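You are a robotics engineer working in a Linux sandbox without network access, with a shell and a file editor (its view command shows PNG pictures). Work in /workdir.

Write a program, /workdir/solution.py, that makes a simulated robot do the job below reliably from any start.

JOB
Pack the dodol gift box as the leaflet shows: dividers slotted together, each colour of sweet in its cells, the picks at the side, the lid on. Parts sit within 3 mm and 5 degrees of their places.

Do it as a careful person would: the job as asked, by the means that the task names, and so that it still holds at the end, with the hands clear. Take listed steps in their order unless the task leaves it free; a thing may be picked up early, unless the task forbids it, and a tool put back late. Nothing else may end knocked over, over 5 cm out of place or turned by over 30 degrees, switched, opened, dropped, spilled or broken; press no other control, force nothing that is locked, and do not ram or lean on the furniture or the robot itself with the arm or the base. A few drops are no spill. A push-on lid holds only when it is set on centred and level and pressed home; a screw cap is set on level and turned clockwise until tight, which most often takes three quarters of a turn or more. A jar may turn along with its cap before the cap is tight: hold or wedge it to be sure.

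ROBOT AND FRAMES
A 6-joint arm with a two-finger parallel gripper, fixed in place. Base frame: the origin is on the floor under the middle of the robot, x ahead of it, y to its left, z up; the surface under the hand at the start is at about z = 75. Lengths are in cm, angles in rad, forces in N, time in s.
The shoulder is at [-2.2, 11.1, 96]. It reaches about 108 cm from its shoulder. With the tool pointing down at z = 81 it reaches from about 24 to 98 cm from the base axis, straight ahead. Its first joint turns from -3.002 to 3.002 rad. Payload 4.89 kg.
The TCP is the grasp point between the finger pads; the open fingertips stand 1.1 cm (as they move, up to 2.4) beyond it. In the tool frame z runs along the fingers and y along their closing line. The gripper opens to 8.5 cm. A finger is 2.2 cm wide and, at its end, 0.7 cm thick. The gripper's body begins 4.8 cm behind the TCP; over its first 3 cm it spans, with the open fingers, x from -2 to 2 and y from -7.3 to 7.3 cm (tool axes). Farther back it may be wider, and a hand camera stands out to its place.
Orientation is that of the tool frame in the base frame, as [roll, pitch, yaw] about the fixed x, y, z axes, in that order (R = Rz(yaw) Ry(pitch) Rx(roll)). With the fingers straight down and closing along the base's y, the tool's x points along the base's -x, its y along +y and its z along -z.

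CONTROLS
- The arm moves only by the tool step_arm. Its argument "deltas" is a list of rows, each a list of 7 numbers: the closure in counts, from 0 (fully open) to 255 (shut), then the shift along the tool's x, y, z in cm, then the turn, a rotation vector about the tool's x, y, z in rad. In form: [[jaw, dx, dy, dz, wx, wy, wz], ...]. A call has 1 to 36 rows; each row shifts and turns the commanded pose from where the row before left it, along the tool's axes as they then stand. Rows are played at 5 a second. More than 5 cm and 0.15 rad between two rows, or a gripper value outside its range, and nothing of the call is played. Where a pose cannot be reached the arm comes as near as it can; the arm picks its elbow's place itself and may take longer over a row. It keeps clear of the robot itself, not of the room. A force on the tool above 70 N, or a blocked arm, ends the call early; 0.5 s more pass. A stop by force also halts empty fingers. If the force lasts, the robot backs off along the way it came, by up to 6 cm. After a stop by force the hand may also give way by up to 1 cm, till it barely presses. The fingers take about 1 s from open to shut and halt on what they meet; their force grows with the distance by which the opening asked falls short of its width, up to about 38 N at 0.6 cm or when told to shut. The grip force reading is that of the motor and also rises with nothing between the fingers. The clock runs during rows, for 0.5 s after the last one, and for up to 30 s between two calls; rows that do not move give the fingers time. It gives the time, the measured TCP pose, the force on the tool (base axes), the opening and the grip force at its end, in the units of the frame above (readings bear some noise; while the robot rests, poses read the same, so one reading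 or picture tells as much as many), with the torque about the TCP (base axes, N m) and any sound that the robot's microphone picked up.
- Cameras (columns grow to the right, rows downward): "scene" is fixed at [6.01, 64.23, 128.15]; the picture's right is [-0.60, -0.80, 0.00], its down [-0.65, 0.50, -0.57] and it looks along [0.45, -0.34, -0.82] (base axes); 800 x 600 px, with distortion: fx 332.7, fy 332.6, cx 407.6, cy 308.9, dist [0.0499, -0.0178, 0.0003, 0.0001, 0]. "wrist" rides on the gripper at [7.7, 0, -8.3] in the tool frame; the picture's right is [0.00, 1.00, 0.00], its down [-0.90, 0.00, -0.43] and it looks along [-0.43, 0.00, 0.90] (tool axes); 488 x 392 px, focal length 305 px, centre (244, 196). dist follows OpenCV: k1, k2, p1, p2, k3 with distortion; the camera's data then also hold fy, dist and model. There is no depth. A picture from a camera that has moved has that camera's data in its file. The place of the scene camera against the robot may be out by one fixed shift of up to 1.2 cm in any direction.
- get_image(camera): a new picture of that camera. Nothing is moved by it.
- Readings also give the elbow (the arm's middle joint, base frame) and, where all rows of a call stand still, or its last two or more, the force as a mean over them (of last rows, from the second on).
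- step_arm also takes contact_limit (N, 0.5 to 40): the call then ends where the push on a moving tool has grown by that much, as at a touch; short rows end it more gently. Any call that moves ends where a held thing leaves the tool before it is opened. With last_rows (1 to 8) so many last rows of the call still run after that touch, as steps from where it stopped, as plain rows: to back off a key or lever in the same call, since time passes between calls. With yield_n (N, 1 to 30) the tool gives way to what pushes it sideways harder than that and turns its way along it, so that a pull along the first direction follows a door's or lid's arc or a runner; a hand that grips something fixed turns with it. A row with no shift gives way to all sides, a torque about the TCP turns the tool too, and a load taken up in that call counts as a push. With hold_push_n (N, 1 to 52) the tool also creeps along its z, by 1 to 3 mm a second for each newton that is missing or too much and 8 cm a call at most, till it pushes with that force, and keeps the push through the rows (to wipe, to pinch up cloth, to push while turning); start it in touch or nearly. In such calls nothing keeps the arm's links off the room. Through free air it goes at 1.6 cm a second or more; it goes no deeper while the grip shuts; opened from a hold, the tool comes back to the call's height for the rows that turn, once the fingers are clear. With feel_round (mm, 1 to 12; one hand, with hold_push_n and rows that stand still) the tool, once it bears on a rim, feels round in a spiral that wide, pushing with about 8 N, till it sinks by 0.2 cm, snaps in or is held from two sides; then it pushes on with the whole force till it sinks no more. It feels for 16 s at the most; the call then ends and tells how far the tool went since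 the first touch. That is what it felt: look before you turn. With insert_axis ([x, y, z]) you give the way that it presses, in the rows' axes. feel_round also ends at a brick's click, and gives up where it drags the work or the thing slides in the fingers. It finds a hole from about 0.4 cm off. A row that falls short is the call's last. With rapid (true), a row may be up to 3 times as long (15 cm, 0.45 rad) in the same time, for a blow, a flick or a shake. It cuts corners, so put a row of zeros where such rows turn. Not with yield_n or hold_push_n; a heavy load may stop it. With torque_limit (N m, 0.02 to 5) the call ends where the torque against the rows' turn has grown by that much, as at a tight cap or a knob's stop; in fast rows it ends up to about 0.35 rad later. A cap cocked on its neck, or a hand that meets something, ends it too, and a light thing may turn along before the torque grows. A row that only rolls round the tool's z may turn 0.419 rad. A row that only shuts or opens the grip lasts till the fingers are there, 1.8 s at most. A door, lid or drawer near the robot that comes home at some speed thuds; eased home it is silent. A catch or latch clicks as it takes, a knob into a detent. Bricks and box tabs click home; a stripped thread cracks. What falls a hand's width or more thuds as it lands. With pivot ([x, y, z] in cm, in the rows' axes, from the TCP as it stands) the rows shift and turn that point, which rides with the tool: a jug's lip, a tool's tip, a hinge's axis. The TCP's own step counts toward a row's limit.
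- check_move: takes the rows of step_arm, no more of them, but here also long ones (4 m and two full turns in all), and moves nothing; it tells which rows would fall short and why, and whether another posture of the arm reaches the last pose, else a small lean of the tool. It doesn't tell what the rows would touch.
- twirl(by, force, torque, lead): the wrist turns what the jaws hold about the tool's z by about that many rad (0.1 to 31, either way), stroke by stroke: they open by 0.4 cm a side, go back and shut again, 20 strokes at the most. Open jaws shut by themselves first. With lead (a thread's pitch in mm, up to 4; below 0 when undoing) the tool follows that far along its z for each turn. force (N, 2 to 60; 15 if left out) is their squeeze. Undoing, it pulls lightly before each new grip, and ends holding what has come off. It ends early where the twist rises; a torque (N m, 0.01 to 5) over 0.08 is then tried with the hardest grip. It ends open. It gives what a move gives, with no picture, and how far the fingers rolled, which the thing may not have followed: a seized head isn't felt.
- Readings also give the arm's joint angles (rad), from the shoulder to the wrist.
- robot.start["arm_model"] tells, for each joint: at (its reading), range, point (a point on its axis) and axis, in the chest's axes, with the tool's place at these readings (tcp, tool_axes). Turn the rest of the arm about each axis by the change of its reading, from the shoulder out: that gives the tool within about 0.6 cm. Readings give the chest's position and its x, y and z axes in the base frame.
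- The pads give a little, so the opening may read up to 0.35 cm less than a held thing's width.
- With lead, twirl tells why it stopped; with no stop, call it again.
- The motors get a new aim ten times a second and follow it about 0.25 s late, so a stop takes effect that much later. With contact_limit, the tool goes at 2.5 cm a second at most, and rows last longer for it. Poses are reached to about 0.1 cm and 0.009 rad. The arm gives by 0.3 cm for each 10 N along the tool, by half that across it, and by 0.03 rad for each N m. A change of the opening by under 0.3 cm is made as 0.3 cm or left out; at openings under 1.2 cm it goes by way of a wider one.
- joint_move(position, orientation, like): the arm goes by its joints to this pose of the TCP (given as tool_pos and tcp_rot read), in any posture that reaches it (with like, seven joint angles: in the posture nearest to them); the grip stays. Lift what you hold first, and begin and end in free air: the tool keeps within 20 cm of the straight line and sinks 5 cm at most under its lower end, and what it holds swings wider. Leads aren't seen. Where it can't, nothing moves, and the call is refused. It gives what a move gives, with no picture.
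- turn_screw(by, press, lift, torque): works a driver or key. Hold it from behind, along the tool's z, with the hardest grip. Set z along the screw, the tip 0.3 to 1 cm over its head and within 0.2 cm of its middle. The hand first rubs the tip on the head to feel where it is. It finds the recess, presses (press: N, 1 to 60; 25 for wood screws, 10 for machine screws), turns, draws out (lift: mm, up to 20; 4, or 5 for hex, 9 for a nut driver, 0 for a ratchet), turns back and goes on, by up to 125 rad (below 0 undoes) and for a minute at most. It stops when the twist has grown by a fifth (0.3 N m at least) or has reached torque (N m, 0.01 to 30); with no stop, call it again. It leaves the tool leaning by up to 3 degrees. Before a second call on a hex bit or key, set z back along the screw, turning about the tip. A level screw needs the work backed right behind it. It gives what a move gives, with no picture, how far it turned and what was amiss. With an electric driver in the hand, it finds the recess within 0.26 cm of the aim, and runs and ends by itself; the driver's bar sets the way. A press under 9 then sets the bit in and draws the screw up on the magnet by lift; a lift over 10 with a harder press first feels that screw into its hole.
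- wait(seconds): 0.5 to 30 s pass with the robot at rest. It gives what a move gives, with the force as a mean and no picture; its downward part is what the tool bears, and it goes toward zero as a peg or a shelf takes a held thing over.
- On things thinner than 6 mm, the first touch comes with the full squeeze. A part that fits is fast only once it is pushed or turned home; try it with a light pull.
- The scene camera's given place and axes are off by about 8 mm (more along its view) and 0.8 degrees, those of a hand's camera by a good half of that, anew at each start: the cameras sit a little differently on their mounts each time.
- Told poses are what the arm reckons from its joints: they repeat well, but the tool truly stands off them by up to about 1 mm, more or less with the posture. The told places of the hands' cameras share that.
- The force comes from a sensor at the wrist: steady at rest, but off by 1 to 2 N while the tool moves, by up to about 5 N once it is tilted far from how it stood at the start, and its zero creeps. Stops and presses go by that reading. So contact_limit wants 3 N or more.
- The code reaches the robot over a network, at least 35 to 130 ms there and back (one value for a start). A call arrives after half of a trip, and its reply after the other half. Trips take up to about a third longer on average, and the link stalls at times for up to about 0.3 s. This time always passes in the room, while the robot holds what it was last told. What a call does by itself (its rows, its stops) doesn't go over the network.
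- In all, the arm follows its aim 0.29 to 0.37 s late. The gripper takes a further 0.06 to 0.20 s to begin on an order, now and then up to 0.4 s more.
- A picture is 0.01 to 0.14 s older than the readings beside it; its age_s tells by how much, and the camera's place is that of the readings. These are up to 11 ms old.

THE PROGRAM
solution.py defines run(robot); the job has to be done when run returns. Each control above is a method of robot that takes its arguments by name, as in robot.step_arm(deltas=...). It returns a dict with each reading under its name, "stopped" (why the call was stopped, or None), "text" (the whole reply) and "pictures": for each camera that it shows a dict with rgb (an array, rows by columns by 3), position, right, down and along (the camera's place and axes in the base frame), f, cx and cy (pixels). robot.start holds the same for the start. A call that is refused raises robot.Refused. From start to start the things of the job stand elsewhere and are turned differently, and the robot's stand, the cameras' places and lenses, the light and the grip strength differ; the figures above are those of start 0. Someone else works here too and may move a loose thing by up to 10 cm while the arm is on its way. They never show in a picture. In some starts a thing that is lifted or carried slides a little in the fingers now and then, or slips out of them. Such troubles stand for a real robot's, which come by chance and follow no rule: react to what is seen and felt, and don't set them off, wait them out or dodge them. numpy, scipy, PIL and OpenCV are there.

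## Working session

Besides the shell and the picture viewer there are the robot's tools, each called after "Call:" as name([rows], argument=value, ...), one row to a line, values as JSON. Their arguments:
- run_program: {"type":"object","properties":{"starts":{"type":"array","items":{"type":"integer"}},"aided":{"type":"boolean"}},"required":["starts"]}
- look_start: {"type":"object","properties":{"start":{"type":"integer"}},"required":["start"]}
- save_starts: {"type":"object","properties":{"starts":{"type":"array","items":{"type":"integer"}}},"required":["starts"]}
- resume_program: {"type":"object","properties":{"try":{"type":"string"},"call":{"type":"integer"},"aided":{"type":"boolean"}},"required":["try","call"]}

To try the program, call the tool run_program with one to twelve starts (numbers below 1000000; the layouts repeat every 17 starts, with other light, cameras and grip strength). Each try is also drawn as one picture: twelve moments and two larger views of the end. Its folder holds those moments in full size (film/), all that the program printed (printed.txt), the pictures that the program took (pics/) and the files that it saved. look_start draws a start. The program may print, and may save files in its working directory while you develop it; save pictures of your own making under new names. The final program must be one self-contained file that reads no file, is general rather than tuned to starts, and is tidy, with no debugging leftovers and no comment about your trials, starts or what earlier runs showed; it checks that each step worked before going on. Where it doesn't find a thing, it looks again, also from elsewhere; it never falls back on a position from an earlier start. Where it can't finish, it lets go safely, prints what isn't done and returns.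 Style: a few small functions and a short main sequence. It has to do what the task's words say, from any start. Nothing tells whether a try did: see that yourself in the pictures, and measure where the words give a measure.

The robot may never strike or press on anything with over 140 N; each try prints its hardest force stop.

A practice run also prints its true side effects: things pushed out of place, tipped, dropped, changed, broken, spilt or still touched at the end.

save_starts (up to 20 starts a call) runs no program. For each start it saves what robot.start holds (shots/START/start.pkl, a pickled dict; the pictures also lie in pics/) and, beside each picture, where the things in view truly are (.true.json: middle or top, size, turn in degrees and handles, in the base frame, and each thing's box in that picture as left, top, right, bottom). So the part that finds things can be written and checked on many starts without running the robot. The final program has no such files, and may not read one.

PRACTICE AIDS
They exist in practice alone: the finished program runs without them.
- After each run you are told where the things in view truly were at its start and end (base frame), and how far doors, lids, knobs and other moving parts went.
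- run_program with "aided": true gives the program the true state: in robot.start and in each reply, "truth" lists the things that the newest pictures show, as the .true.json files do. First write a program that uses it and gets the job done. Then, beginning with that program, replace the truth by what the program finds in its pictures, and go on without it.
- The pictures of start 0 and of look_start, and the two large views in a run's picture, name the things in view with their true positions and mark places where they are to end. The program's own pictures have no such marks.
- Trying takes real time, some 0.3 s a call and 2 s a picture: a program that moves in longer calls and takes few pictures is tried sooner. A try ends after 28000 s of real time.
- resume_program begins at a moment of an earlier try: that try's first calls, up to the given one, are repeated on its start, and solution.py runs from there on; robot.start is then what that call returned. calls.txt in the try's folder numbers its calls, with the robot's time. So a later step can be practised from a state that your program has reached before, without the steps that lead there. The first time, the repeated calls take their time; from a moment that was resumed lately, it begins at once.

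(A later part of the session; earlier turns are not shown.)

```bash
cd /workdir && ls && wc -l src/* && cat mk.sh && cat src/a_geo.py src/d_arm.py src/e_plan.py
```

```text
dev
layouts.txt
log.txt
m0.png
m12.png
m6.png
mk.sh
pics
runs
shots
solution.py
src
src_v1
src_v2
start0
v.png
v1.png
v2.png
v3.png
   78 src/a_geo.py
  292 src/b_vision.py
  113 src/c_things.py
   98 src/d_arm.py
   79 src/e_plan.py
  198 src/f_bench.py
  170 src/g_take.py
  141 src/h_put.py
   73 src/i_job.py
 1242 total
#!/bin/sh
# ./mk.sh final | ./mk.sh [extra dev files...]
cd /workdir; if [ "$1" = final ]; then cat src/*.py > solution.py; else cat src/*.py dev/wrap.py "$@" > solution.py; fi; python3 -c "import solution" && wc -l solution.py
"""Pack the dodol gift box: dividers, sweets by colour, bamboo picks, lid.

Everything is found with the wrist camera. A thing is first spotted by a flat template
and then measured by fitting the outline of a 3D model to the edges in the pictures.
Poses are 4 x 4 matrices in the base frame, in cm. A thing's origin is the middle of its foot.
The hand's frame is the tool's frame turned over: z up, the camera on the side of -x.
"""
from copy import copy
from dataclasses import dataclass, replace
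from itertools import product

import cv2
import numpy as np
from numpy.linalg import inv, norm
from scipy.spatial import ConvexHull, KDTree
from scipy.spatial.transform import Rotation

TABLE = 75.0
UP = np.array([0.0, 0.0, 1.0])


# ---------------------------------------------------------------- poses

def pose(x=0.0, y=0.0, z=0.0, rx=0.0, ry=0.0, rz=0.0):
    """A shift and a rotation vector as a matrix."""
    m = np.eye(4)
    m[:3, :3], m[:3, 3] = Rotation.from_rotvec([rx, ry, rz]).as_matrix(), (x, y, z)
    return m


def twist(m):
    """The six numbers of a pose."""
    return np.r_[m[:3, 3], Rotation.from_matrix(m[:3, :3]).as_rotvec()]


def moved(m, points):
    return points @ m[:3, :3].T + m[:3, 3]


def about(height, **turn):
    """A turn about a point at some height."""
    return pose(z=height) @ pose(**turn) @ pose(z=-height)


def raised(m, height):
    return pose(z=height) @ m


def wrap(angle, period=2 * np.pi):
    return (angle + period / 2) % period - period / 2


def yaw_of(m):
    return np.arctan2(m[1, 0], m[0, 0])


def tilt_of(m):
    return np.arccos(np.clip(m[2, 2], -1, 1))


def apart(a, b):
    return norm(a[:2, 3] - b[:2, 3])


def bearing(m):
    """The direction in which a place lies from the robot."""
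    return np.arctan2(m[1, 3], m[0, 3])


def swing(m):
    """How far a pose is turned from facing away from the robot."""
    return wrap(yaw_of(m) - bearing(m))


def facing_out(m):
    """A level pose on the table, at the place of another, that faces away from the robot."""
    return pose(m[0, 3], m[1, 3], TABLE, rz=bearing(m))


# ---------------------------------------------------------------- the arm

FLIP = pose(ry=np.pi)       # from the hand's frame to the tool's, and back
OPEN = 8.5


class Mishap(Exception):
    """A step went wrong and has to be begun again."""


def path(start, goal, step, turn=0.045):
    """Hand poses up to a goal. While the hand turns it draws in, clear of the leaflet."""
    first, last = (np.r_[m[:3, 3], twist(pose(rz=-yaw_of(m)) @ m)[3:], bearing(m) + swing(m)] for m in (start, goal))
    way = last - first
    count = int(max(norm(way[:3]) / step, norm(way[3:]) / turn)) + 1
    bow = max(abs(way[6]) - 0.6, 0) * np.interp(max(first[0], last[0]), (50, 65), (0, 5))
    for t in np.arange(1, count + 1) / count:
        x, y, z, *lean, yaw = first + t * way
        yield pose(x - bow * np.sin(np.pi * t), y, z, rz=yaw) @ pose(0, 0, 0, *lean)


class Arm:
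    """Moves the hand to poses in the base frame and takes pictures."""

    def __init__(self, robot):
        self.robot, self.opening = robot, OPEN
        self.read(robot.start)
        self.camera = Camera(inv(told_pose(robot.start['pictures']['wrist'])) @ self.hand)

    def read(self, reply):
        tool = pose(*reply['tool_pos'])
        tool[:3, :3] = Rotation.from_euler('xyz', reply['tcp_rot']).as_matrix()
        self.hand, self.gap = tool @ FLIP, reply['finger_gap']
        self.holding = reply['grasp_force'] > 3 and self.gap > self.opening + 0.12

    def rows(self, poses):
        tools = [m @ FLIP for m in (self.hand, *poses)]
        return [[round(30 * (OPEN - self.opening)), *twist(inv(a) @ b).tolist()] for a, b in zip(tools, tools[1:])]

    def play(self, poses, **options):
        """Go through the poses; tells whether nothing stopped the hand."""
        poses = list(poses)
        for k in range(0, len(poses), 36):
            try:
                reply = self.robot.step_arm(deltas=self.rows(poses[k:k + 36]), **options)
            except self.robot.Refused:
                return False
            self.read(reply)
            if reply['stopped']:
                return False
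        return True

    def reaches(self, goal):
        rows = self.rows(path(self.hand, goal, 8, 0.2))
        return len(rows) <= 36 and 'every row is in reach' in self.robot.check_move(deltas=rows)['text']

    def first_in_reach(self, poses):
        for m in poses:
            if self.reaches(m):
                return m
        raise Mishap('it is out of reach')

    def go(self, goal):
        """Move through free air, gently if something is held."""
        if not self.play([*path(self.hand, goal, *((0.9, 0.045) if self.holding else (3, 0.09))), goal, goal]):
            raise Mishap('a move was stopped')

    def feel(self, goal, force=4.0):
        """Go slowly and stop at a touch; returns how far short of the goal the hand is."""
        self.play(path(self.hand, goal, 0.3, 0.025), contact_limit=force)
        return norm(goal[:3, 3] - self.hand[:3, 3])

    def settle(self, goal, off):
        """Come to a pose exactly. The joints stick in tiny moves, so it is neared from all sides in turn."""
        for k in range(8):
            aside = goal @ pose(0.25 * np.cos(2.4 * k), 0.25 * np.sin(2.4 * k), 0.1, rz=0.02 * (-1) ** k)
            if not self.play([*path(self.hand, aside, 0.9), aside, goal, goal]):
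                raise Mishap('a move was stopped')
            if off(self.hand) < 1:
                break

    def grip(self, opening):
        if opening != self.opening:
            self.opening = opening
            self.play([self.hand])

    def let_go(self, opening):
        """Open the fingers and draw them back."""
        self.grip(opening)
        self.play(path(self.hand, raised(self.hand @ pose(z=3), 0.01), 1))
        self.play(path(self.hand, raised(self.hand, 5), 3))

    def look(self):
        view = View(self.robot.get_image(camera='wrist')['pictures']['wrist'], self.gap, self.camera)
        self.hand = view.hand
        return view


# ---------------------------------------------------------------- the leaflet

@dataclass
class Pinch:
    """A way to take a thing that can't be taken as usual."""
    frames: list        # places on it where the fingers can close along y and come in along -z
    width: float        # its width between the fingers
    closed: float       # the opening that holds it
    half: float         # half the height of what they touch
    ranges: tuple       # of pitch, roll, shift along x and y, depth and opening
    cost: float = 0.0


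@dataclass
class Hold:
    """How a kind of thing is held and set in."""
    openings: tuple     # to approach, to hold and to let go
    width: float        # its width between the fingers
    tips: float         # the height of the fingertips over its foot
    back: float         # the hand is so far off its middle, to show its near end to the camera
    turns: int          # the number of turns in which it looks the same
    slip: tuple         # how far it may have slid in the fingers
    pinches: tuple = ()
    touches: tuple = ()     # the opening, and the places for the fingertips, to slide it from above


@dataclass(eq=False)
class Step:
    kind: Kind
    hold: Hold
    place: np.ndarray               # in the frame of the box, whose x points to the side channel
    drop: float = 0.0               # it is let go so far over its seat
    fingers: np.ndarray = None      # how the fingers stand to it, if not square

    def grips(self):
        """The hand's two poses in the thing's frame."""
        hold, stand = self.hold, np.eye(4) if self.fingers is None else self.fingers
        return [stand @ pose(rz=turn) @ pose(-hold.back, 0, hold.tips + fingertip(hold.width)) for turn in (0, np.pi)]

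    def alike(self, at):
        """The poses in which the thing looks the same."""
        return [at @ pose(rz=2 * np.pi * k / self.hold.turns) for k in range(self.hold.turns)]


def along_bar(reach, height, quarters):
    """Places along a bar, from some of its four sides, with the hand either way round."""
    return [pose(x, 0, height, rx=k * np.pi / 2) @ pose(rz=turn)
            for x in range(-reach, reach + 1) for k in quarters for turn in (0, np.pi)]


FACES = Pinch(along_bar(6, 1, (0, 2)), 0.3, 0, 1, ((-0.3, 0.3), (-0.75, 0.75), (0, 0), (0, 0), (0.6, 1.2), (1.3, 3.8)))
EDGES = Pinch(along_bar(6, 1, (1, 3)), 2, 1.7, 0.15, ((0, 0), (0, 0), (0, 0), (-0.2, 0.2), (0.3, 0.3), (2.4, 2.75)), 2)
SIDES = Pinch(along_bar(4, 0.8, range(4)), 1.6, 1.25, 0.8, ((-0.3, 0.3), (-0.4, 0.4), (0, 0), (-0.3, 0.3), (0.35, 0.45), (2, 3.2)))
CUP = Pinch([pose(z=0.8, rz=k * np.pi / 24) for k in range(48)], 3.75, 3.1, 0.8,
            ((-np.pi, np.pi), (-0.3, 0.3), (-0.6, 0.6), (-0.5, 0.5), (0.55, 1.2), (3.85, 5.2)))
ON_CUP = 2.5, [pose(z=1.6, rz=k * np.pi / 12) @ pose(x) for k in range(24) for x in (-0.7, -0.35, 0, 0.35, 0.7)]
ON_TOP = 0, [pose(0, y, 1.6, rz=turn) for y in np.linspace(-0.9, 0.9, 37) for turn in (0, np.pi)]

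BY_FACES = Hold((2, 0, 1.3), 0.3, 0.85, 0.8, 2, (0.3, 0.05, 0, 0, 0, 0.005), (FACES, EDGES))
BY_CUP = Hold((4.7, 3.3, 3.95), 3.8, 0.85, 0, 3, (0.3, 0.1, 0.3, 0.05, 0.15, 0.1), (CUP,), ON_CUP)
BY_SIDES = Hold((3.5, 1.25, 2.15), 1.6, 1.0, 0, 2, (0.3, 0.1, 0.1, 0, 0.02, 0.01), (SIDES,), ON_TOP)
BY_TAB = Hold((2.8, 0, 2.8), 0.6, 2.6, 1.2, 2, (0.3, 0.1, 0.2, 0.01, 0.02, 0.01))
GRID, PITCH, FLOOR, RIM = -1.25, 5.715, 0.4, 4.0
CELLS = {'brown': ((-1, 1), (0, 0), (1, -1)), 'green': ((0, 1), (1, 0), (-1, -1)), 'purple': ((1, 1), (-1, 0), (0, -1))}


def sweet_step(colour, i, j):
    """The fingertips go down where the cell has no high wall; in a corner they stand aslant and stay over the dividers."""
    fingers = pose(rz=np.pi / 2) if i >= 0 else pose(rz=-j * np.pi / 4) @ pose(0.45 * abs(j))
    return Step(SWEETS[colour], BY_CUP, pose(GRID + i * PITCH, j * PITCH, FLOOR), 1.25 if i < 0 and j else 0.65, fingers)


STEPS = [*(Step(SLOTS_UP, BY_FACES, pose(GRID, s * PITCH / 2, FLOOR)) for s in (1, -1)),
         *(Step(SLOTS_DOWN, BY_FACES, pose(GRID + s * PITCH / 2, 0, FLOOR, rz=np.pi / 2)) for s in (1, -1)),
         *(sweet_step(colour, i, j) for colour, cells in CELLS.items() for i, j in cells),
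         Step(PACKET, BY_SIDES, pose(8.575, 0, FLOOR, rz=np.pi / 2), 2.75),
         Step(LID, BY_TAB, pose(0, 0, 2.35))]
```

```bash
cd /workdir && cat src/g_take.py src/h_put.py
```

```text
# ---------------------------------------------------------------- choosing a grip

CARRY = 5.5     # the height at which things are carried
# The hand's parts: from x, to x, height over the fingertips, thickness outside the opening, and how that grows upward.
PARTS = np.array([(-1.1, 1.1, 0, 0.62, 0), (-0.75, 0.75, 0.62, 1.28, 0.06), (-0.9, 0.9, 3.9, 3.1, 0.55),
                  (-2.2, 2.2, 7, 3, 0), (-4.5, 4.5, 10, 3.5, 0), (-10.5, 0, 8.5, 3, 0)]).T[..., None]


@dataclass
class Grip:
    hand: np.ndarray        # the hand's pose in the thing's frame
    held: np.ndarray        # the thing's pose in the hand, once the fingers have closed
    opening: float
    width: float
    pinch: Pinch = None     # none for the usual grip, in which it can be set into its place


def clearance(hand, opening, width, points):
    """How far some points stay off a hand that comes in with an opening and closes to a width."""
    x, y, z = moved(inv(hand), points).T
    x0, x1, foot, thick, growth = PARTS
    out, up = abs(y) - opening / 2, z + fingertip(width) - foot
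    sideways = np.maximum(np.maximum(width / 2 - abs(y), abs(y) - 7.4), out - thick - growth * up)
    return np.maximum(np.maximum(x0 - x, x - x1), np.maximum(sideways, -up)).min(initial=9)


def lowest(hand, opening):
    """The height of the hand's lowest point; all but the fingertips count as a little lower than they are."""
    x0, x1, foot, thick, _ = PARTS
    x, y, z = hand[2, :3]
    corners = np.minimum(x0 * x, x1 * x) - (opening / 2 + thick) * abs(y) + (foot - fingertip(opening)) * z
    return hand[2, 3] + (corners - 0.9 * (foot > 1)).min()


def wrist_reach(hand):
    return norm(moved(hand, 28 * UP)[:2] - (6, 0))


def awkward(hand):
    """The cost of a hand pose that is turned far round or leans, above all toward the leaflet or the wall on the right."""
    x, y, _ = moved(hand, 28 * UP)
    outward = max(x - 70, 0) * max(hand[0, 2] - 0.2, 0) + 10 * max(-10 - y, 0) * max(-hand[1, 2] - 0.06, 0)
    return tilt_of(hand) ** 2 + 0.15 * swing(hand) ** 2 + 10 * max(abs(swing(hand)) - 2.7, 0) + outward


def righting(kind, held):
    """The lean of the hand that brings a held thing as near upright as can be; a long thing is kept level."""
    long = kind.half[0] > 2 * kind.half[1]
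    x, _, z = held[:3, 0] * np.sign(held[0, 0]) if long else np.cross((0, 1, 0), held[:3, 2])
    pitch, most = pose(ry=np.clip(np.arctan2(z, x), -0.48, 1.08)), 0.98 if long else 0.1
    return pose(rx=np.clip(np.arctan2(*(pitch @ held)[1:3, 2]), -most, most)) @ pitch


def usual_grips(bench, step, at, points):
    """The grips in which a thing can be set straight into its place, the handiest first."""
    ways, hold = [], step.hold
    for turned, stand in product(step.alike(np.eye(4)), step.grips()):
        hand = at @ turned @ stand
        room = clearance(hand, hold.openings[0], hold.width, points)
        if room > 0.1 and tilt_of(hand) < 0.6 and awkward(hand) < 3:
            cost = awkward(hand) + awkward(bench.box @ step.place @ stand) + max(1 - room, 0)
            ways.append((cost, Grip(turned @ stand, inv(stand), hold.openings[0], hold.width)))
    return [grip for _, grip in sorted(ways, key=lambda way: way[0])]


def best_pinch(bench, kind, pinch, at, points, reach):
    """Search at random, then more finely, for the grip that has most room and rights the thing best."""
    own = kind.points(at)
    floor = min(own[:, 2].min(), TABLE + 0.8) - 0.45

    def judge(k, values):
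        pitch, roll, x, y, depth, opening = values
        far_edge = pinch.frames[k] @ pose(ry=pitch) @ pose(z=-pinch.half)
        top = pinch.half * (1 + abs(np.cos(pitch))) - abs(roll) * pinch.width / 2     # as the higher finger meets it
        square = pose(x, 0, top - depth + fingertip(pinch.width))
        grip = Grip(far_edge @ pose(y=y, rx=roll) @ square, inv(far_edge @ square), opening, pinch.width, pinch)
        hand = at @ grip.hand
        if tilt_of(hand) > 1.05:
            return 99, k, values, grip
        room = min(clearance(hand, opening, pinch.width, points), lowest(hand, opening) - floor)
        tight = np.array([room, clearance(hand, opening, opening, own)])
        cost = (np.maximum(0.45 - tight, 0) ** 2 @ (16, 10) + 2 * (pinch.ranges[4][1] - depth) ** 2 + roll ** 2 + x ** 2
                + 0.03 * far_edge[0, 3] ** 2 + awkward(hand) + 1.5 * tilt_of(righting(kind, grip.held) @ grip.held) + pinch.cost)
        return cost + 3 * max(wrist_reach(hand) - reach, 0), k, values, grip

    low, high = np.array(pinch.ranges).T
    tries = [judge(bench.random.integers(len(pinch.frames)), bench.random.uniform(low, high)) for _ in range(6000)]
    for spread in (0.15, 0.08, 0.04):
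        tries = sorted(tries, key=lambda t: t[0])[:30]
        tries += [judge(k, np.clip(bench.random.normal(values, spread * np.minimum(high - low, 1.5)), low, high))
                  for _, k, values, _ in tries for _ in range(20)]
    return min(tries, key=lambda t: t[0])[::3]


def choose_grip(bench, step, at):
    """The usual grip if there is room and reach for it, else the best other one."""
    arm, points = bench.arm, bench.obstacles()
    points = points[norm(points - at[:3, 3], axis=1) < 22]
    for grip in usual_grips(bench, step, at, points):
        if arm.reaches(at @ grip.hand):
            return grip
    reach = 91
    for _ in range(6 * bool(step.hold.pinches)):
        cost, grip = min((best_pinch(bench, step.kind, pinch, at, points, reach) for pinch in step.hold.pinches),
                         key=lambda way: way[0])
        if cost < 25 and arm.reaches(at @ grip.hand):
            return grip
        reach = min(reach, wrist_reach(at @ grip.hand)) - 2
    raise Mishap(f'the {step.kind.name} can not be reached')


# ---------------------------------------------------------------- picking

def in_hand(bench, step, view):
    """Measure how the thing sits in the fingers."""
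    if not bench.arm.holding:
        raise Mishap(f'the {step.kind.name} is not in the fingers')
    at, sure = refit(step.kind.model, view.hand @ bench.held, [view], step.hold.slip)
    if sure < 0.25:
        raise Mishap(f'the {step.kind.name} is not to be seen in the fingers')
    bench.held = inv(view.hand) @ at


def reach_in(bench, hand):
    """Bring the fingers in along their axis, up to a touch. Into a tight gap they go well centred, and feel their way."""
    arm, near = bench.arm, hand @ pose(z=3.5)
    room = clearance(hand, arm.opening, arm.opening, bench.obstacles())
    arm.go(hand @ pose(z=5))
    if arm.feel(near) < 0.5 and room < 0.35:
        arm.settle(near, lambda m: norm((inv(near) @ m)[:2, 3]) / 0.05)
    arm.feel(hand)
    for _ in range(2):
        if room < 0.1 and (inv(hand) @ arm.hand)[2, 3] > 0.45:
            arm.play([arm.hand] * 4, hold_push_n=9, feel_round=2)
    if (inv(hand) @ arm.hand)[2, 3] > 0.45:
        tips = [(0, side * (arm.gap / 2 + 0.3), -fingertip(arm.gap)) for side in (1, -1)]
        bench.bumps = np.vstack([bench.bumps, moved(arm.hand, np.array(tips))])
        raise Mishap('the fingers met something')


def pick(bench, step, at, views, grip):
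    """Take a thing and lift it."""
    arm, kind = bench.arm, step.kind
    arm.opening = grip.opening
    arm.go(at @ grip.hand @ pose(z=8))
    if not grip.pinch:
        view = arm.look()
        at, _ = fit(kind.model, at, [*views, view], kind.freedom, (4, 2, 2))
        if fit(kind.model, at, [view], (0.05,) * 2 + (0,) * 4, (3,))[1] < 0.3:
            raise Mishap(f'the {kind.name} is no longer there')
    reach_in(bench, at @ grip.hand)
    if grip.pinch is EDGES:     # so thin an edge is caught only by fingertips that touch the ground
        arm.feel(arm.hand @ pose(z=-0.7))
    arm.grip(grip.pinch.closed if grip.pinch else step.hold.openings[1])
    if not arm.holding or abs(arm.gap - grip.width) > 0.4:
        raise Mishap(f'the fingers missed the {kind.name}')
    bench.held = inv(arm.hand) @ at @ grip.hand @ grip.held
    lift(bench, kind, CARRY + 3 * bool(grip.pinch))
    if not arm.holding:
        raise Mishap(f'the {kind.name} did not come along')
    if not grip.pinch:
        in_hand(bench, step, arm.look())


def lift(bench, kind, height):
    """Raise the held thing until all of it is at a height over the table."""
    arm = bench.arm
    arm.go(raised(arm.hand, max(TABLE + height - kind.points(arm.hand @ bench.held)[:, 2].min(), 0)))


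# ---------------------------------------------------------------- putting a thing aside

def lay(bench, kind, hands, opening):
    """Lower the held thing toward the first of some hand poses that is in reach, till it touches, and let go."""
    arm = bench.arm
    hand = arm.first_in_reach(hands)
    arm.go(raised(hand, CARRY + 3))
    arm.go(raised(hand, 3))
    arm.feel(hand)
    bench.expect(kind, arm.hand @ bench.held)
    arm.let_go(opening)


def stand_aside(bench, kind):
    """Put the held thing on the bare table before the box, as upright as the hand can hold it."""
    lean = righting(kind, bench.held)
    own, others = kind.points(lean @ bench.held), KDTree(bench.obstacles()[:, :2])
    shape, nearest = np.vstack([own[::5], moved(lean, np.outer((5, 10, 15), UP))]), max(bench.box[0, 3] - 28, 36)
    ways = []
    for x, y, turn in product((0, 4, 8), range(-12, 25, 4), (0, np.pi / 2, -np.pi / 2)):
        level = facing_out(pose(nearest + x, bench.box[1, 3] + y)) @ pose(z=-own[:, 2].min() - 0.2, rz=turn)
        room = min(others.query(moved(level, shape)[:, :2])[0].min(), 6)
        ways.append((awkward(level @ lean) + 0.2 * abs(y) - room + bench.random.uniform(0, 1), level @ lean))
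    lay(bench, kind, [hand for _, hand in sorted(ways, key=lambda way: way[0])[:20]], bench.arm.gap + 1 - 0.7 * abs(lean[2, 1]))


def lay_on_corner(bench, kind):
    """Lay a divider that is held by its edges across a corner of the box, where a finger can get under it."""
    ways = []
    for x, y, face in product((1, -1), repeat=3):
        inward = bench.box @ pose(6.05 * x, 4.8 * y, RIM, rz=np.arctan2(-y, -x))
        at = inward @ pose(ry=np.pi / 2) @ pose(z=-1, rz=face * np.pi / 2)
        later = min(awkward(inward @ pose(ry=0.85) @ pose(rz=turn)) for turn in (np.pi / 2, -np.pi / 2))
        ways.append((awkward(at @ inv(bench.held)) + later + bench.random.uniform(0, 0.4), at @ inv(bench.held)))
    lay(bench, kind, [hand for _, hand in sorted(ways, key=lambda way: way[0]) if tilt_of(hand) < 1], 2.8)


# ---------------------------------------------------------------- setting a thing into its place

def over(bench, step, height, turn=np.eye(4)):
    """The hand's pose that has the held thing over its place, with its foot at a height over the table."""
    return raised(bench.box @ step.place @ turn, height - step.place[2, 3]) @ inv(bench.held)


def sight(bench, step):
    """Measure the held thing and the box under it in one picture; tells whether the box is there. The lid hides it."""
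    view = bench.arm.look()
    in_hand(bench, step, view)
    return step.kind is LID or bench.track_box([view.without([(step.kind, view.hand @ bench.held)])])


def rock_down(bench, step, top):
    """Sink slowly, swaying and rocking, so that the leading edge of the foot dips into the gaps and draws them in line."""
    poses, phase = [], bench.random.uniform(0, 2 * np.pi)
    for k, z in enumerate(np.arange(top, 1, -0.0125)):
        angle, strength = phase + k * np.pi / 8, min(k / 8, 1)
        roll = strength * np.interp(z, (1, 1.3, 1.9), (0, 0.12, 0.18)) * np.cos(angle)
        poses.append(over(bench, step, z, pose(0.12 * np.sin(k * np.pi / 11), 0.2 * strength * np.sin(angle), rx=-roll)))
    bench.arm.play(poses, contact_limit=11)


def slot_in(bench, step):
    """Take a divider past the rim aslant, turn it square between the walls and work it down between its ribs."""
    arm, aslant, top = bench.arm, pose(rz=0.27), 2.3 if step.kind is SLOTS_UP else 2.7
    arm.go(over(bench, step, RIM + 0.8, aslant))
    if arm.feel(over(bench, step, 3, aslant)) > 0.5:
        return False
    arm.feel(over(bench, step, 3))
    sight(bench, step)
    arm.feel(over(bench, step, top))
    rock_down(bench, step, top)
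    return arm.holding and arm.feel(over(bench, step, FLOOR - 0.2), 6) < 0.75


def lower_in(bench, step):
    """Line a thing up exactly, just over the rim, and take it straight down."""
    arm = bench.arm

    def off(hand):
        x, y, z, _, _, turn = abs(twist(inv(over(bench, step, RIM + 0.5) @ bench.held) @ hand @ bench.held))
        return max(x, y + turn * step.kind.half[0], z / 4) / 0.075

    for _ in range(3):
        arm.settle(over(bench, step, RIM + 0.5), off)
        sight(bench, step)
        if off(arm.hand) < 1.3:
            break
    return arm.feel(over(bench, step, step.place[2, 3] + step.drop)) < 0.6


def hook_on(bench, step):
    """Hook a corner of the lid over the box, draw the box into that corner, level the lid and press it home."""
    arm, aslant = bench.arm, pose(rx=-0.06, ry=0.06)
    arm.go(over(bench, step, CARRY + 0.5, pose(0.5, 0.5) @ aslant))
    for shift in (0.5, -0.45, -0.3):
        if arm.feel(over(bench, step, RIM + 0.45, pose(shift, shift) @ aslant), 6) > 0.3:
            return False
    bench.box = bench.box @ pose(-0.3, -0.3)
    return arm.feel(over(bench, step, RIM - 0.7), 6) < 0.4 and arm.feel(over(bench, step, step.place[2, 3] - 1), 10) < 1.4


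def place(bench, step):
    """Set the held thing into its place and let go."""
    arm = bench.arm
    for _ in range(3):
        arm.go(over(bench, step, CARRY))
        if not sight(bench, step):
            bench.find_box()
        elif (hook_on if step.kind is LID else slot_in if step.hold is BY_FACES else lower_in)(bench, step):
            bench.held = None
            arm.let_go(step.hold.openings[2])
            return bench.check([step])
        elif arm.holding:
            lift(bench, step.kind, CARRY)
        else:
            break
    bench.loose.append(Sighting(step.kind, bench.box @ step.place, fresh=True))     # another one may be in the way
    raise Mishap(f'the {step.kind.name} did not go in')


def slide(bench, step, at, seat):
    """Shift and turn a thing that stands near a seat: the fingertips bear on it lightly and take it along."""
    arm, points, (opening, touches) = bench.arm, bench.obstacles(), step.hold.touches
    goal = min(step.alike(seat), key=lambda m: abs(wrap(yaw_of(m) - yaw_of(at))))
    at = pose(*at[:2, 3], goal[2, 3], rz=yaw_of(at))

    def cost(grip):
        before, after = (min(clearance(m @ grip, opening, opening, points), 0.15) for m in (at, goal))
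        return awkward(at @ grip) + awkward(goal @ grip) + norm(grip[:2, 3]) - 30 * before - 10 * after

    grip = min((raised(touch, fingertip(opening) + 0.05) for touch in touches), key=cost)
    bench.expect(step.kind, at)
    near, arm.opening = raised(at @ grip, 2.2), opening
    arm.go(raised(near, 3))
    arm.settle(near, lambda m: norm((inv(near) @ m)[:2, 3]) / 0.05)
    if arm.feel(at @ grip) > 0.3:
        raise Mishap('the fingers met something')
    end = goal @ inv(at) @ arm.hand
    arm.play([*[arm.hand] * 8, *path(arm.hand, end, 0.1), end, end], hold_push_n=4)
    arm.let_go(opening)
```

```bash
cd /workdir && cat src/f_bench.py src/i_job.py
```

```text
# ---------------------------------------------------------------- finding things

LOOKOUTS = ((34, 52, 0), (34, 19, 0), (34, -13, 0), (60, -12, 0.15), (60, 19, 0.15), (58, 50, 0.2))
COUNTS = {LID: 1, SLOTS_UP: 5, PACKET: 3, **{kind: 4 for kind in SWEETS.values()}}     # places worth keeping
LEANS = (0, 0.15, -0.15, 0.3, -0.3, 0.45, 0.6)


@dataclass(eq=False)
class Sighting:
    kind: Kind
    at: np.ndarray
    sure: float = 0.0
    fresh: bool = False     # the thing has just left the fingers here


def distinct(kind, fits, least):
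    """The fits that are sure enough and aren't another one over again; the surest first."""
    kept = []
    for at, sure in sorted(fits, key=lambda f: -f[1]):
        if sure > least and all(KDTree(kind.points(other.at)).query(kind.points(at))[0].mean() > 0.9 for other in kept):
            kept.append(Sighting(kind, at, sure))
    return kept


def sightings(kind, views, count):
    """Where things of a kind seem to be, each from a single view."""
    fits = [measure(kind, rough, [view], 5) for view in views
            for rough in spot([view], kind, view.eye()[:2, 3] + 18 * view.hand[:2, 0], count)]
    return distinct(kind, fits, 0.15)[:count]


def box_in(views):
    """The box, which is not to be mistaken for its lid."""
    lids = [lid.at for lid in sightings(LID, views, 1) if lid.sure > 0.7]
    for box in sightings(BOX, views, 3):
        if box.sure > 0.25 and all(apart(box.at, lid) > 9 for lid in lids):
            return box.at
    raise Mishap('the box is not to be seen')


class Bench:
    """What is known of the table."""

    def __init__(self, arm):
        self.arm, self.box, self.loose, self.packed = arm, None, [], []
        self.held = None                    # the pose of the thing in the hand
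        self.bumps = np.zeros((0, 3))       # where the fingertips have met something
        self.margin = 1.0                   # the share of the tolerance that passes for being in place
        self.random = np.random.default_rng()
        self.surveys, self.audited = 0, None

    def survey(self, kinds):
        """Look the whole table over, each time from other places."""
        arm, views = self.arm, []
        arm.grip(OPEN)
        shift, turn = ((0, 0), (6, 0.3), (3, -0.3))[self.surveys % 3]
        self.surveys += 1
        for x, y, lean in LOOKOUTS:
            arm.go(pose(x + shift, y, TABLE + 37, rz=turn) @ pose(ry=-lean))
            views.append(arm.look())
        if self.box is None:
            arm.camera.gain = white_balance(views)
            self.calibrate(box_in(views))
        views = [view.without(self.contents()) for view in views]
        for kind in kinds:
            self.loose = [e for e in self.loose if e.kind.name != kind.name]
            self.loose += sightings(kind, views, COUNTS.get(kind, COUNTS[SLOTS_UP]))

    def calibrate(self, rough):
        """Learn how the camera sits on the hand, from four views of the box."""
        arm, views = self.arm, []
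        for yaw, height, ahead in ((0, 19, 0), (-1.4, 17, 1), (1.4, 17, 1), (0.5, 24, 3)):
            arm.go(pose(*rough[:2, 3], TABLE + height, rz=yaw) @ pose(ahead))
            views.append(arm.look())
        tries = []
        for guess, x in product(BOX.guesses, (-1.5, 0, 1.5)):
            box, sure = fit(BOX.model, rough @ guess @ pose(x), views, (2, 2, 0, 0, 0, 0.1), (25, 20, 12, 8, 4, 2, 2),
                            (0.6,) * 3 + (0.015,) * 3)
            tries.append((sure, box, arm.camera.mount))
            arm.camera.mount = np.eye(4)
        sure, box, mount = max(tries, key=lambda t: t[0])
        if sure < 0.78:
            raise Mishap('the box could not be measured')
        self.box, arm.camera.mount = box, mount

    def track_box(self, views):
        """Measure the box anew, since it is light and gets nudged; tells whether it is still about there."""
        box, sure = refit(BOX.model, self.box, views, (0.5, 0.5, 0, 0, 0, 0.03))
        if sure > 0.35:
            self.box = box
        return sure > 0.35

    def find_box(self):
        """Look from high up where the box has been moved to."""
        arm = self.arm
        arm.go(raised(arm.hand, 10))
        arm.go(raised(facing_out(self.box), 30) @ pose(-6))
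        box = box_in([arm.look()])
        self.box = min((box, box @ pose(rz=np.pi)), key=lambda m: abs(wrap(yaw_of(m) - yaw_of(self.box))))

    def contents(self, but=None):
        return [(step.kind, self.box @ step.place) for step in self.packed if step is not but]

    def obstacles(self):
        """Points on the edges of everything that is known."""
        things = [(BOX, self.box), *self.contents(), *((e.kind, e.at) for e in self.loose if e.sure > e.kind.sure)]
        return np.vstack([self.bumps, *(kind.points(at) for kind, at in things)])

    def in_box(self, at):
        return BOX.distance(self.box, at[:3, 3]) < 0.5

    def expect(self, kind, at):
        """Note where a thing has left the fingers."""
        self.held = None
        self.loose.append(Sighting(kind, at, fresh=True))

    def look_round(self, place, height):
        """Three views of a place; they also bring its neighbours up to date."""
        arm, views = self.arm, []
        arm.grip(OPEN)
        side = 0.8 if swing(arm.hand) > 0 else -0.8
        for turn, back in ((side, 1.5), (0, 5), (-side, 1.5)):
            arm.go(arm.first_in_reach(facing_out(place) @ pose(ry=-lean) @ pose(rz=turn) @ pose(-back, 0, height) for lean in LEANS))
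            views.append(arm.look())
        for e in self.loose:
            if apart(e.at, place) < NEAR and e.sure > e.kind.sure:
                at, e.sure = refit(e.kind.model, e.at, views, e.kind.freedom)
                e.at = at if e.sure > e.kind.sure else e.at
        return views

    def examine(self, lead, kind):
        """Search closely round a sighting; gives the things of its kind that are there, however they lie."""
        views = self.look_round(lead.at, kind.distant)
        if kind is not LID:
            if apart(lead.at, self.box) < 16 and not self.track_box(views) and self.in_box(lead.at):
                self.find_box()
            views = [view.behind(BOX.model, self.box).without(self.contents()) for view in views]
        fits = [measure_anyhow(kind, rough, views) for rough in spot(views, kind, lead.at[:2, 3], 2 + 2 * (kind is not LID), True)]
        found = distinct(kind, [fit(kind.model, lead.at, views, kind.freedom, (8, 4, 2, 2)), *fits], kind.sure)
        self.loose = [e for e in self.loose if e.kind.name != kind.name or apart(e.at, lead.at) > NEAR - 2
                      and all(apart(e.at, f.at) > 2 for f in found)] + found
        return found, views

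    def find(self, kind):
        """The thing of a kind to go on with: one just let go or in the box, else the nearest; gives its pose and the views."""
        def for_other_step(e):
            return kind.name == 'divider' and not self.in_box(e.at) and e.at[2, 2] * (1 if e.kind is kind else -1) < -0.9

        def order(e):
            return not e.fresh, not (e.fresh and self.in_box(e.at)), for_other_step(e), e.sure < kind.sure, e.at[0, 3]

        for search in ('known places', 'whole table', 'any way up'):
            if search == 'whole table':
                self.survey([kind])
                self.loose.append(Sighting(kind, self.box))
            leads = [e for e in self.loose if e.kind.name == kind.name]
            for lead in sorted(leads, key=order):
                found, views = self.examine(lead, kind) if lead in self.loose else ([], None)
                found = [e for e in found if search == 'any way up' or not for_other_step(e)]
                if found:
                    thing = min(found, key=lambda e: (not self.in_box(e.at), apart(e.at, lead.at)))
                    self.loose.remove(thing)
                    return thing.at, views
        raise Mishap(f'no {kind.name} was found')

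    def error(self, step, at):
        """How far a thing is off its place, with 3 mm or 5 degrees counting as 1."""
        middle = pose(z=1.5)
        off = min((twist(inv(self.box @ step.place @ middle) @ m @ middle) for m in step.alike(at)), key=lambda t: norm(t[3:]))
        if step.kind is LID:    # it hides the box, but can't be down on it without being centred
            off[:2] /= 4
        return max(norm(off[:2]) / 0.3, abs(off[2]) / 0.45, abs(off[5]) / 0.087, norm(off[3:5]) / 0.12)

    def shows(self, step, views):
        """Whether the views show the thing of a step in its place."""
        kind = TOP_EDGE if step.hold is BY_FACES else step.kind
        others = [] if kind is LID else self.contents(step)
        at, sure = measure(kind, self.box @ step.place, [view.without(others) for view in views], 6)
        return sure > kind.sure - 0.1 and self.error(step, at) < self.margin

    def check(self, steps):
        """Look at things that should be in their places: those that are count as packed, the others are to be searched for."""
        covered = LID in (step.kind for step in steps)
        for _ in range(2):
            place = self.box @ steps[0].place if len(steps) == 1 else self.box
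            views = self.look_round(place, max(step.kind.distant for step in steps))
            if covered or self.track_box(views):
                break
            self.find_box()
        views = views if covered else [view.behind(BOX.model, self.box) for view in views]
        self.bumps = self.bumps[:0]
        for step in steps:
            self.packed = [other for other in self.packed if other is not step]
            if self.shows(step, views):
                self.packed.append(step)
            else:
                self.expect(step.kind, self.box @ step.place)

# ---------------------------------------------------------------- the job

def seat_under(bench, hold, at):
    """The step on whose seat a sweet or the packet stands upright, if any."""
    for step in STEPS:
        seat = bench.box @ step.place
        if step.hold is hold and hold.touches and apart(at, seat) < 2.2 and at[2, 3] < seat[2, 3] + 0.4 and tilt_of(at) < 0.15:
            return step


def advance(bench, step):
    """Look at the thing of a step and do what brings it nearer to its place; once it is seen there, it counts as packed."""
    kind = step.kind
    at, views = bench.find(kind)
    for other in STEPS:
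        if other.kind is kind and other not in bench.packed and apart(at, bench.box @ other.place) < 2 and bench.shows(other, views):
            return bench.packed.append(other)
    under = seat_under(bench, step.hold, at)
    if under and (under.kind is kind or apart(at, bench.box @ under.place) > 0.2):
        return slide(bench, step, at, bench.box @ under.place)
    at = by_label(at, views) if kind is PACKET else flattened(at) if step.hold is BY_FACES else at
    bench.expect(kind, at)
    grip = choose_grip(bench, step, at)
    pick(bench, step, at, views, grip)
    bench.loose = [e for e in bench.loose if e.at is not at]
    if grip.pinch is EDGES:
        lay_on_corner(bench, kind)
    elif grip.pinch or min(norm(twist(bench.held @ stand)[3:]) for stand in step.grips()) > 0.14:
        stand_aside(bench, kind)
    else:
        place(bench, step)


def recover(bench, step):
    """After a mishap: put down what is still held, or note where it has fallen, and get the hand clear."""
    arm = bench.arm
    if bench.held is not None and arm.holding:
        try:
            bench.audited = None
            lift(bench, step.kind, CARRY + 3)
            return stand_aside(bench, step.kind)
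        except Mishap as mishap:
            print(f'While putting it aside: {mishap}.')
    if bench.held is not None:
        bench.expect(step.kind, arm.hand @ bench.held)
    arm.let_go(min(max(arm.opening, arm.gap + 0.3 * arm.holding, 1.3), OPEN))


def work_on(bench, step):
    """One round of work on the step that is due. Before the last two steps the box is looked over."""
    if bench.box is None:
        bench.survey(COUNTS)
    elif step.kind in (PACKET, LID) and bench.audited is not step:
        bench.margin = 0.8
        bench.check(bench.packed)
        bench.audited = step
    else:
        advance(bench, step)


def run(robot):
    bench, rounds = Bench(Arm(robot)), dict.fromkeys(STEPS, 0)
    while (due := [step for step in STEPS if step not in bench.packed]) and rounds[due[0]] < 16:
        rounds[due[0]] += 1
        bench.margin = min(0.55 + 0.03 * rounds[due[0]], 0.9)
        try:
            work_on(bench, due[0])
        except Mishap as mishap:
            print(f'Trying again: {mishap}.')
            recover(bench, due[0])
    print('Not done: ' + ', '.join(step.kind.name for step in due) if due else 'The box is packed.')
    bench.arm.play(path(bench.arm.hand, pose(40, 15, TABLE + 30), 3))
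```

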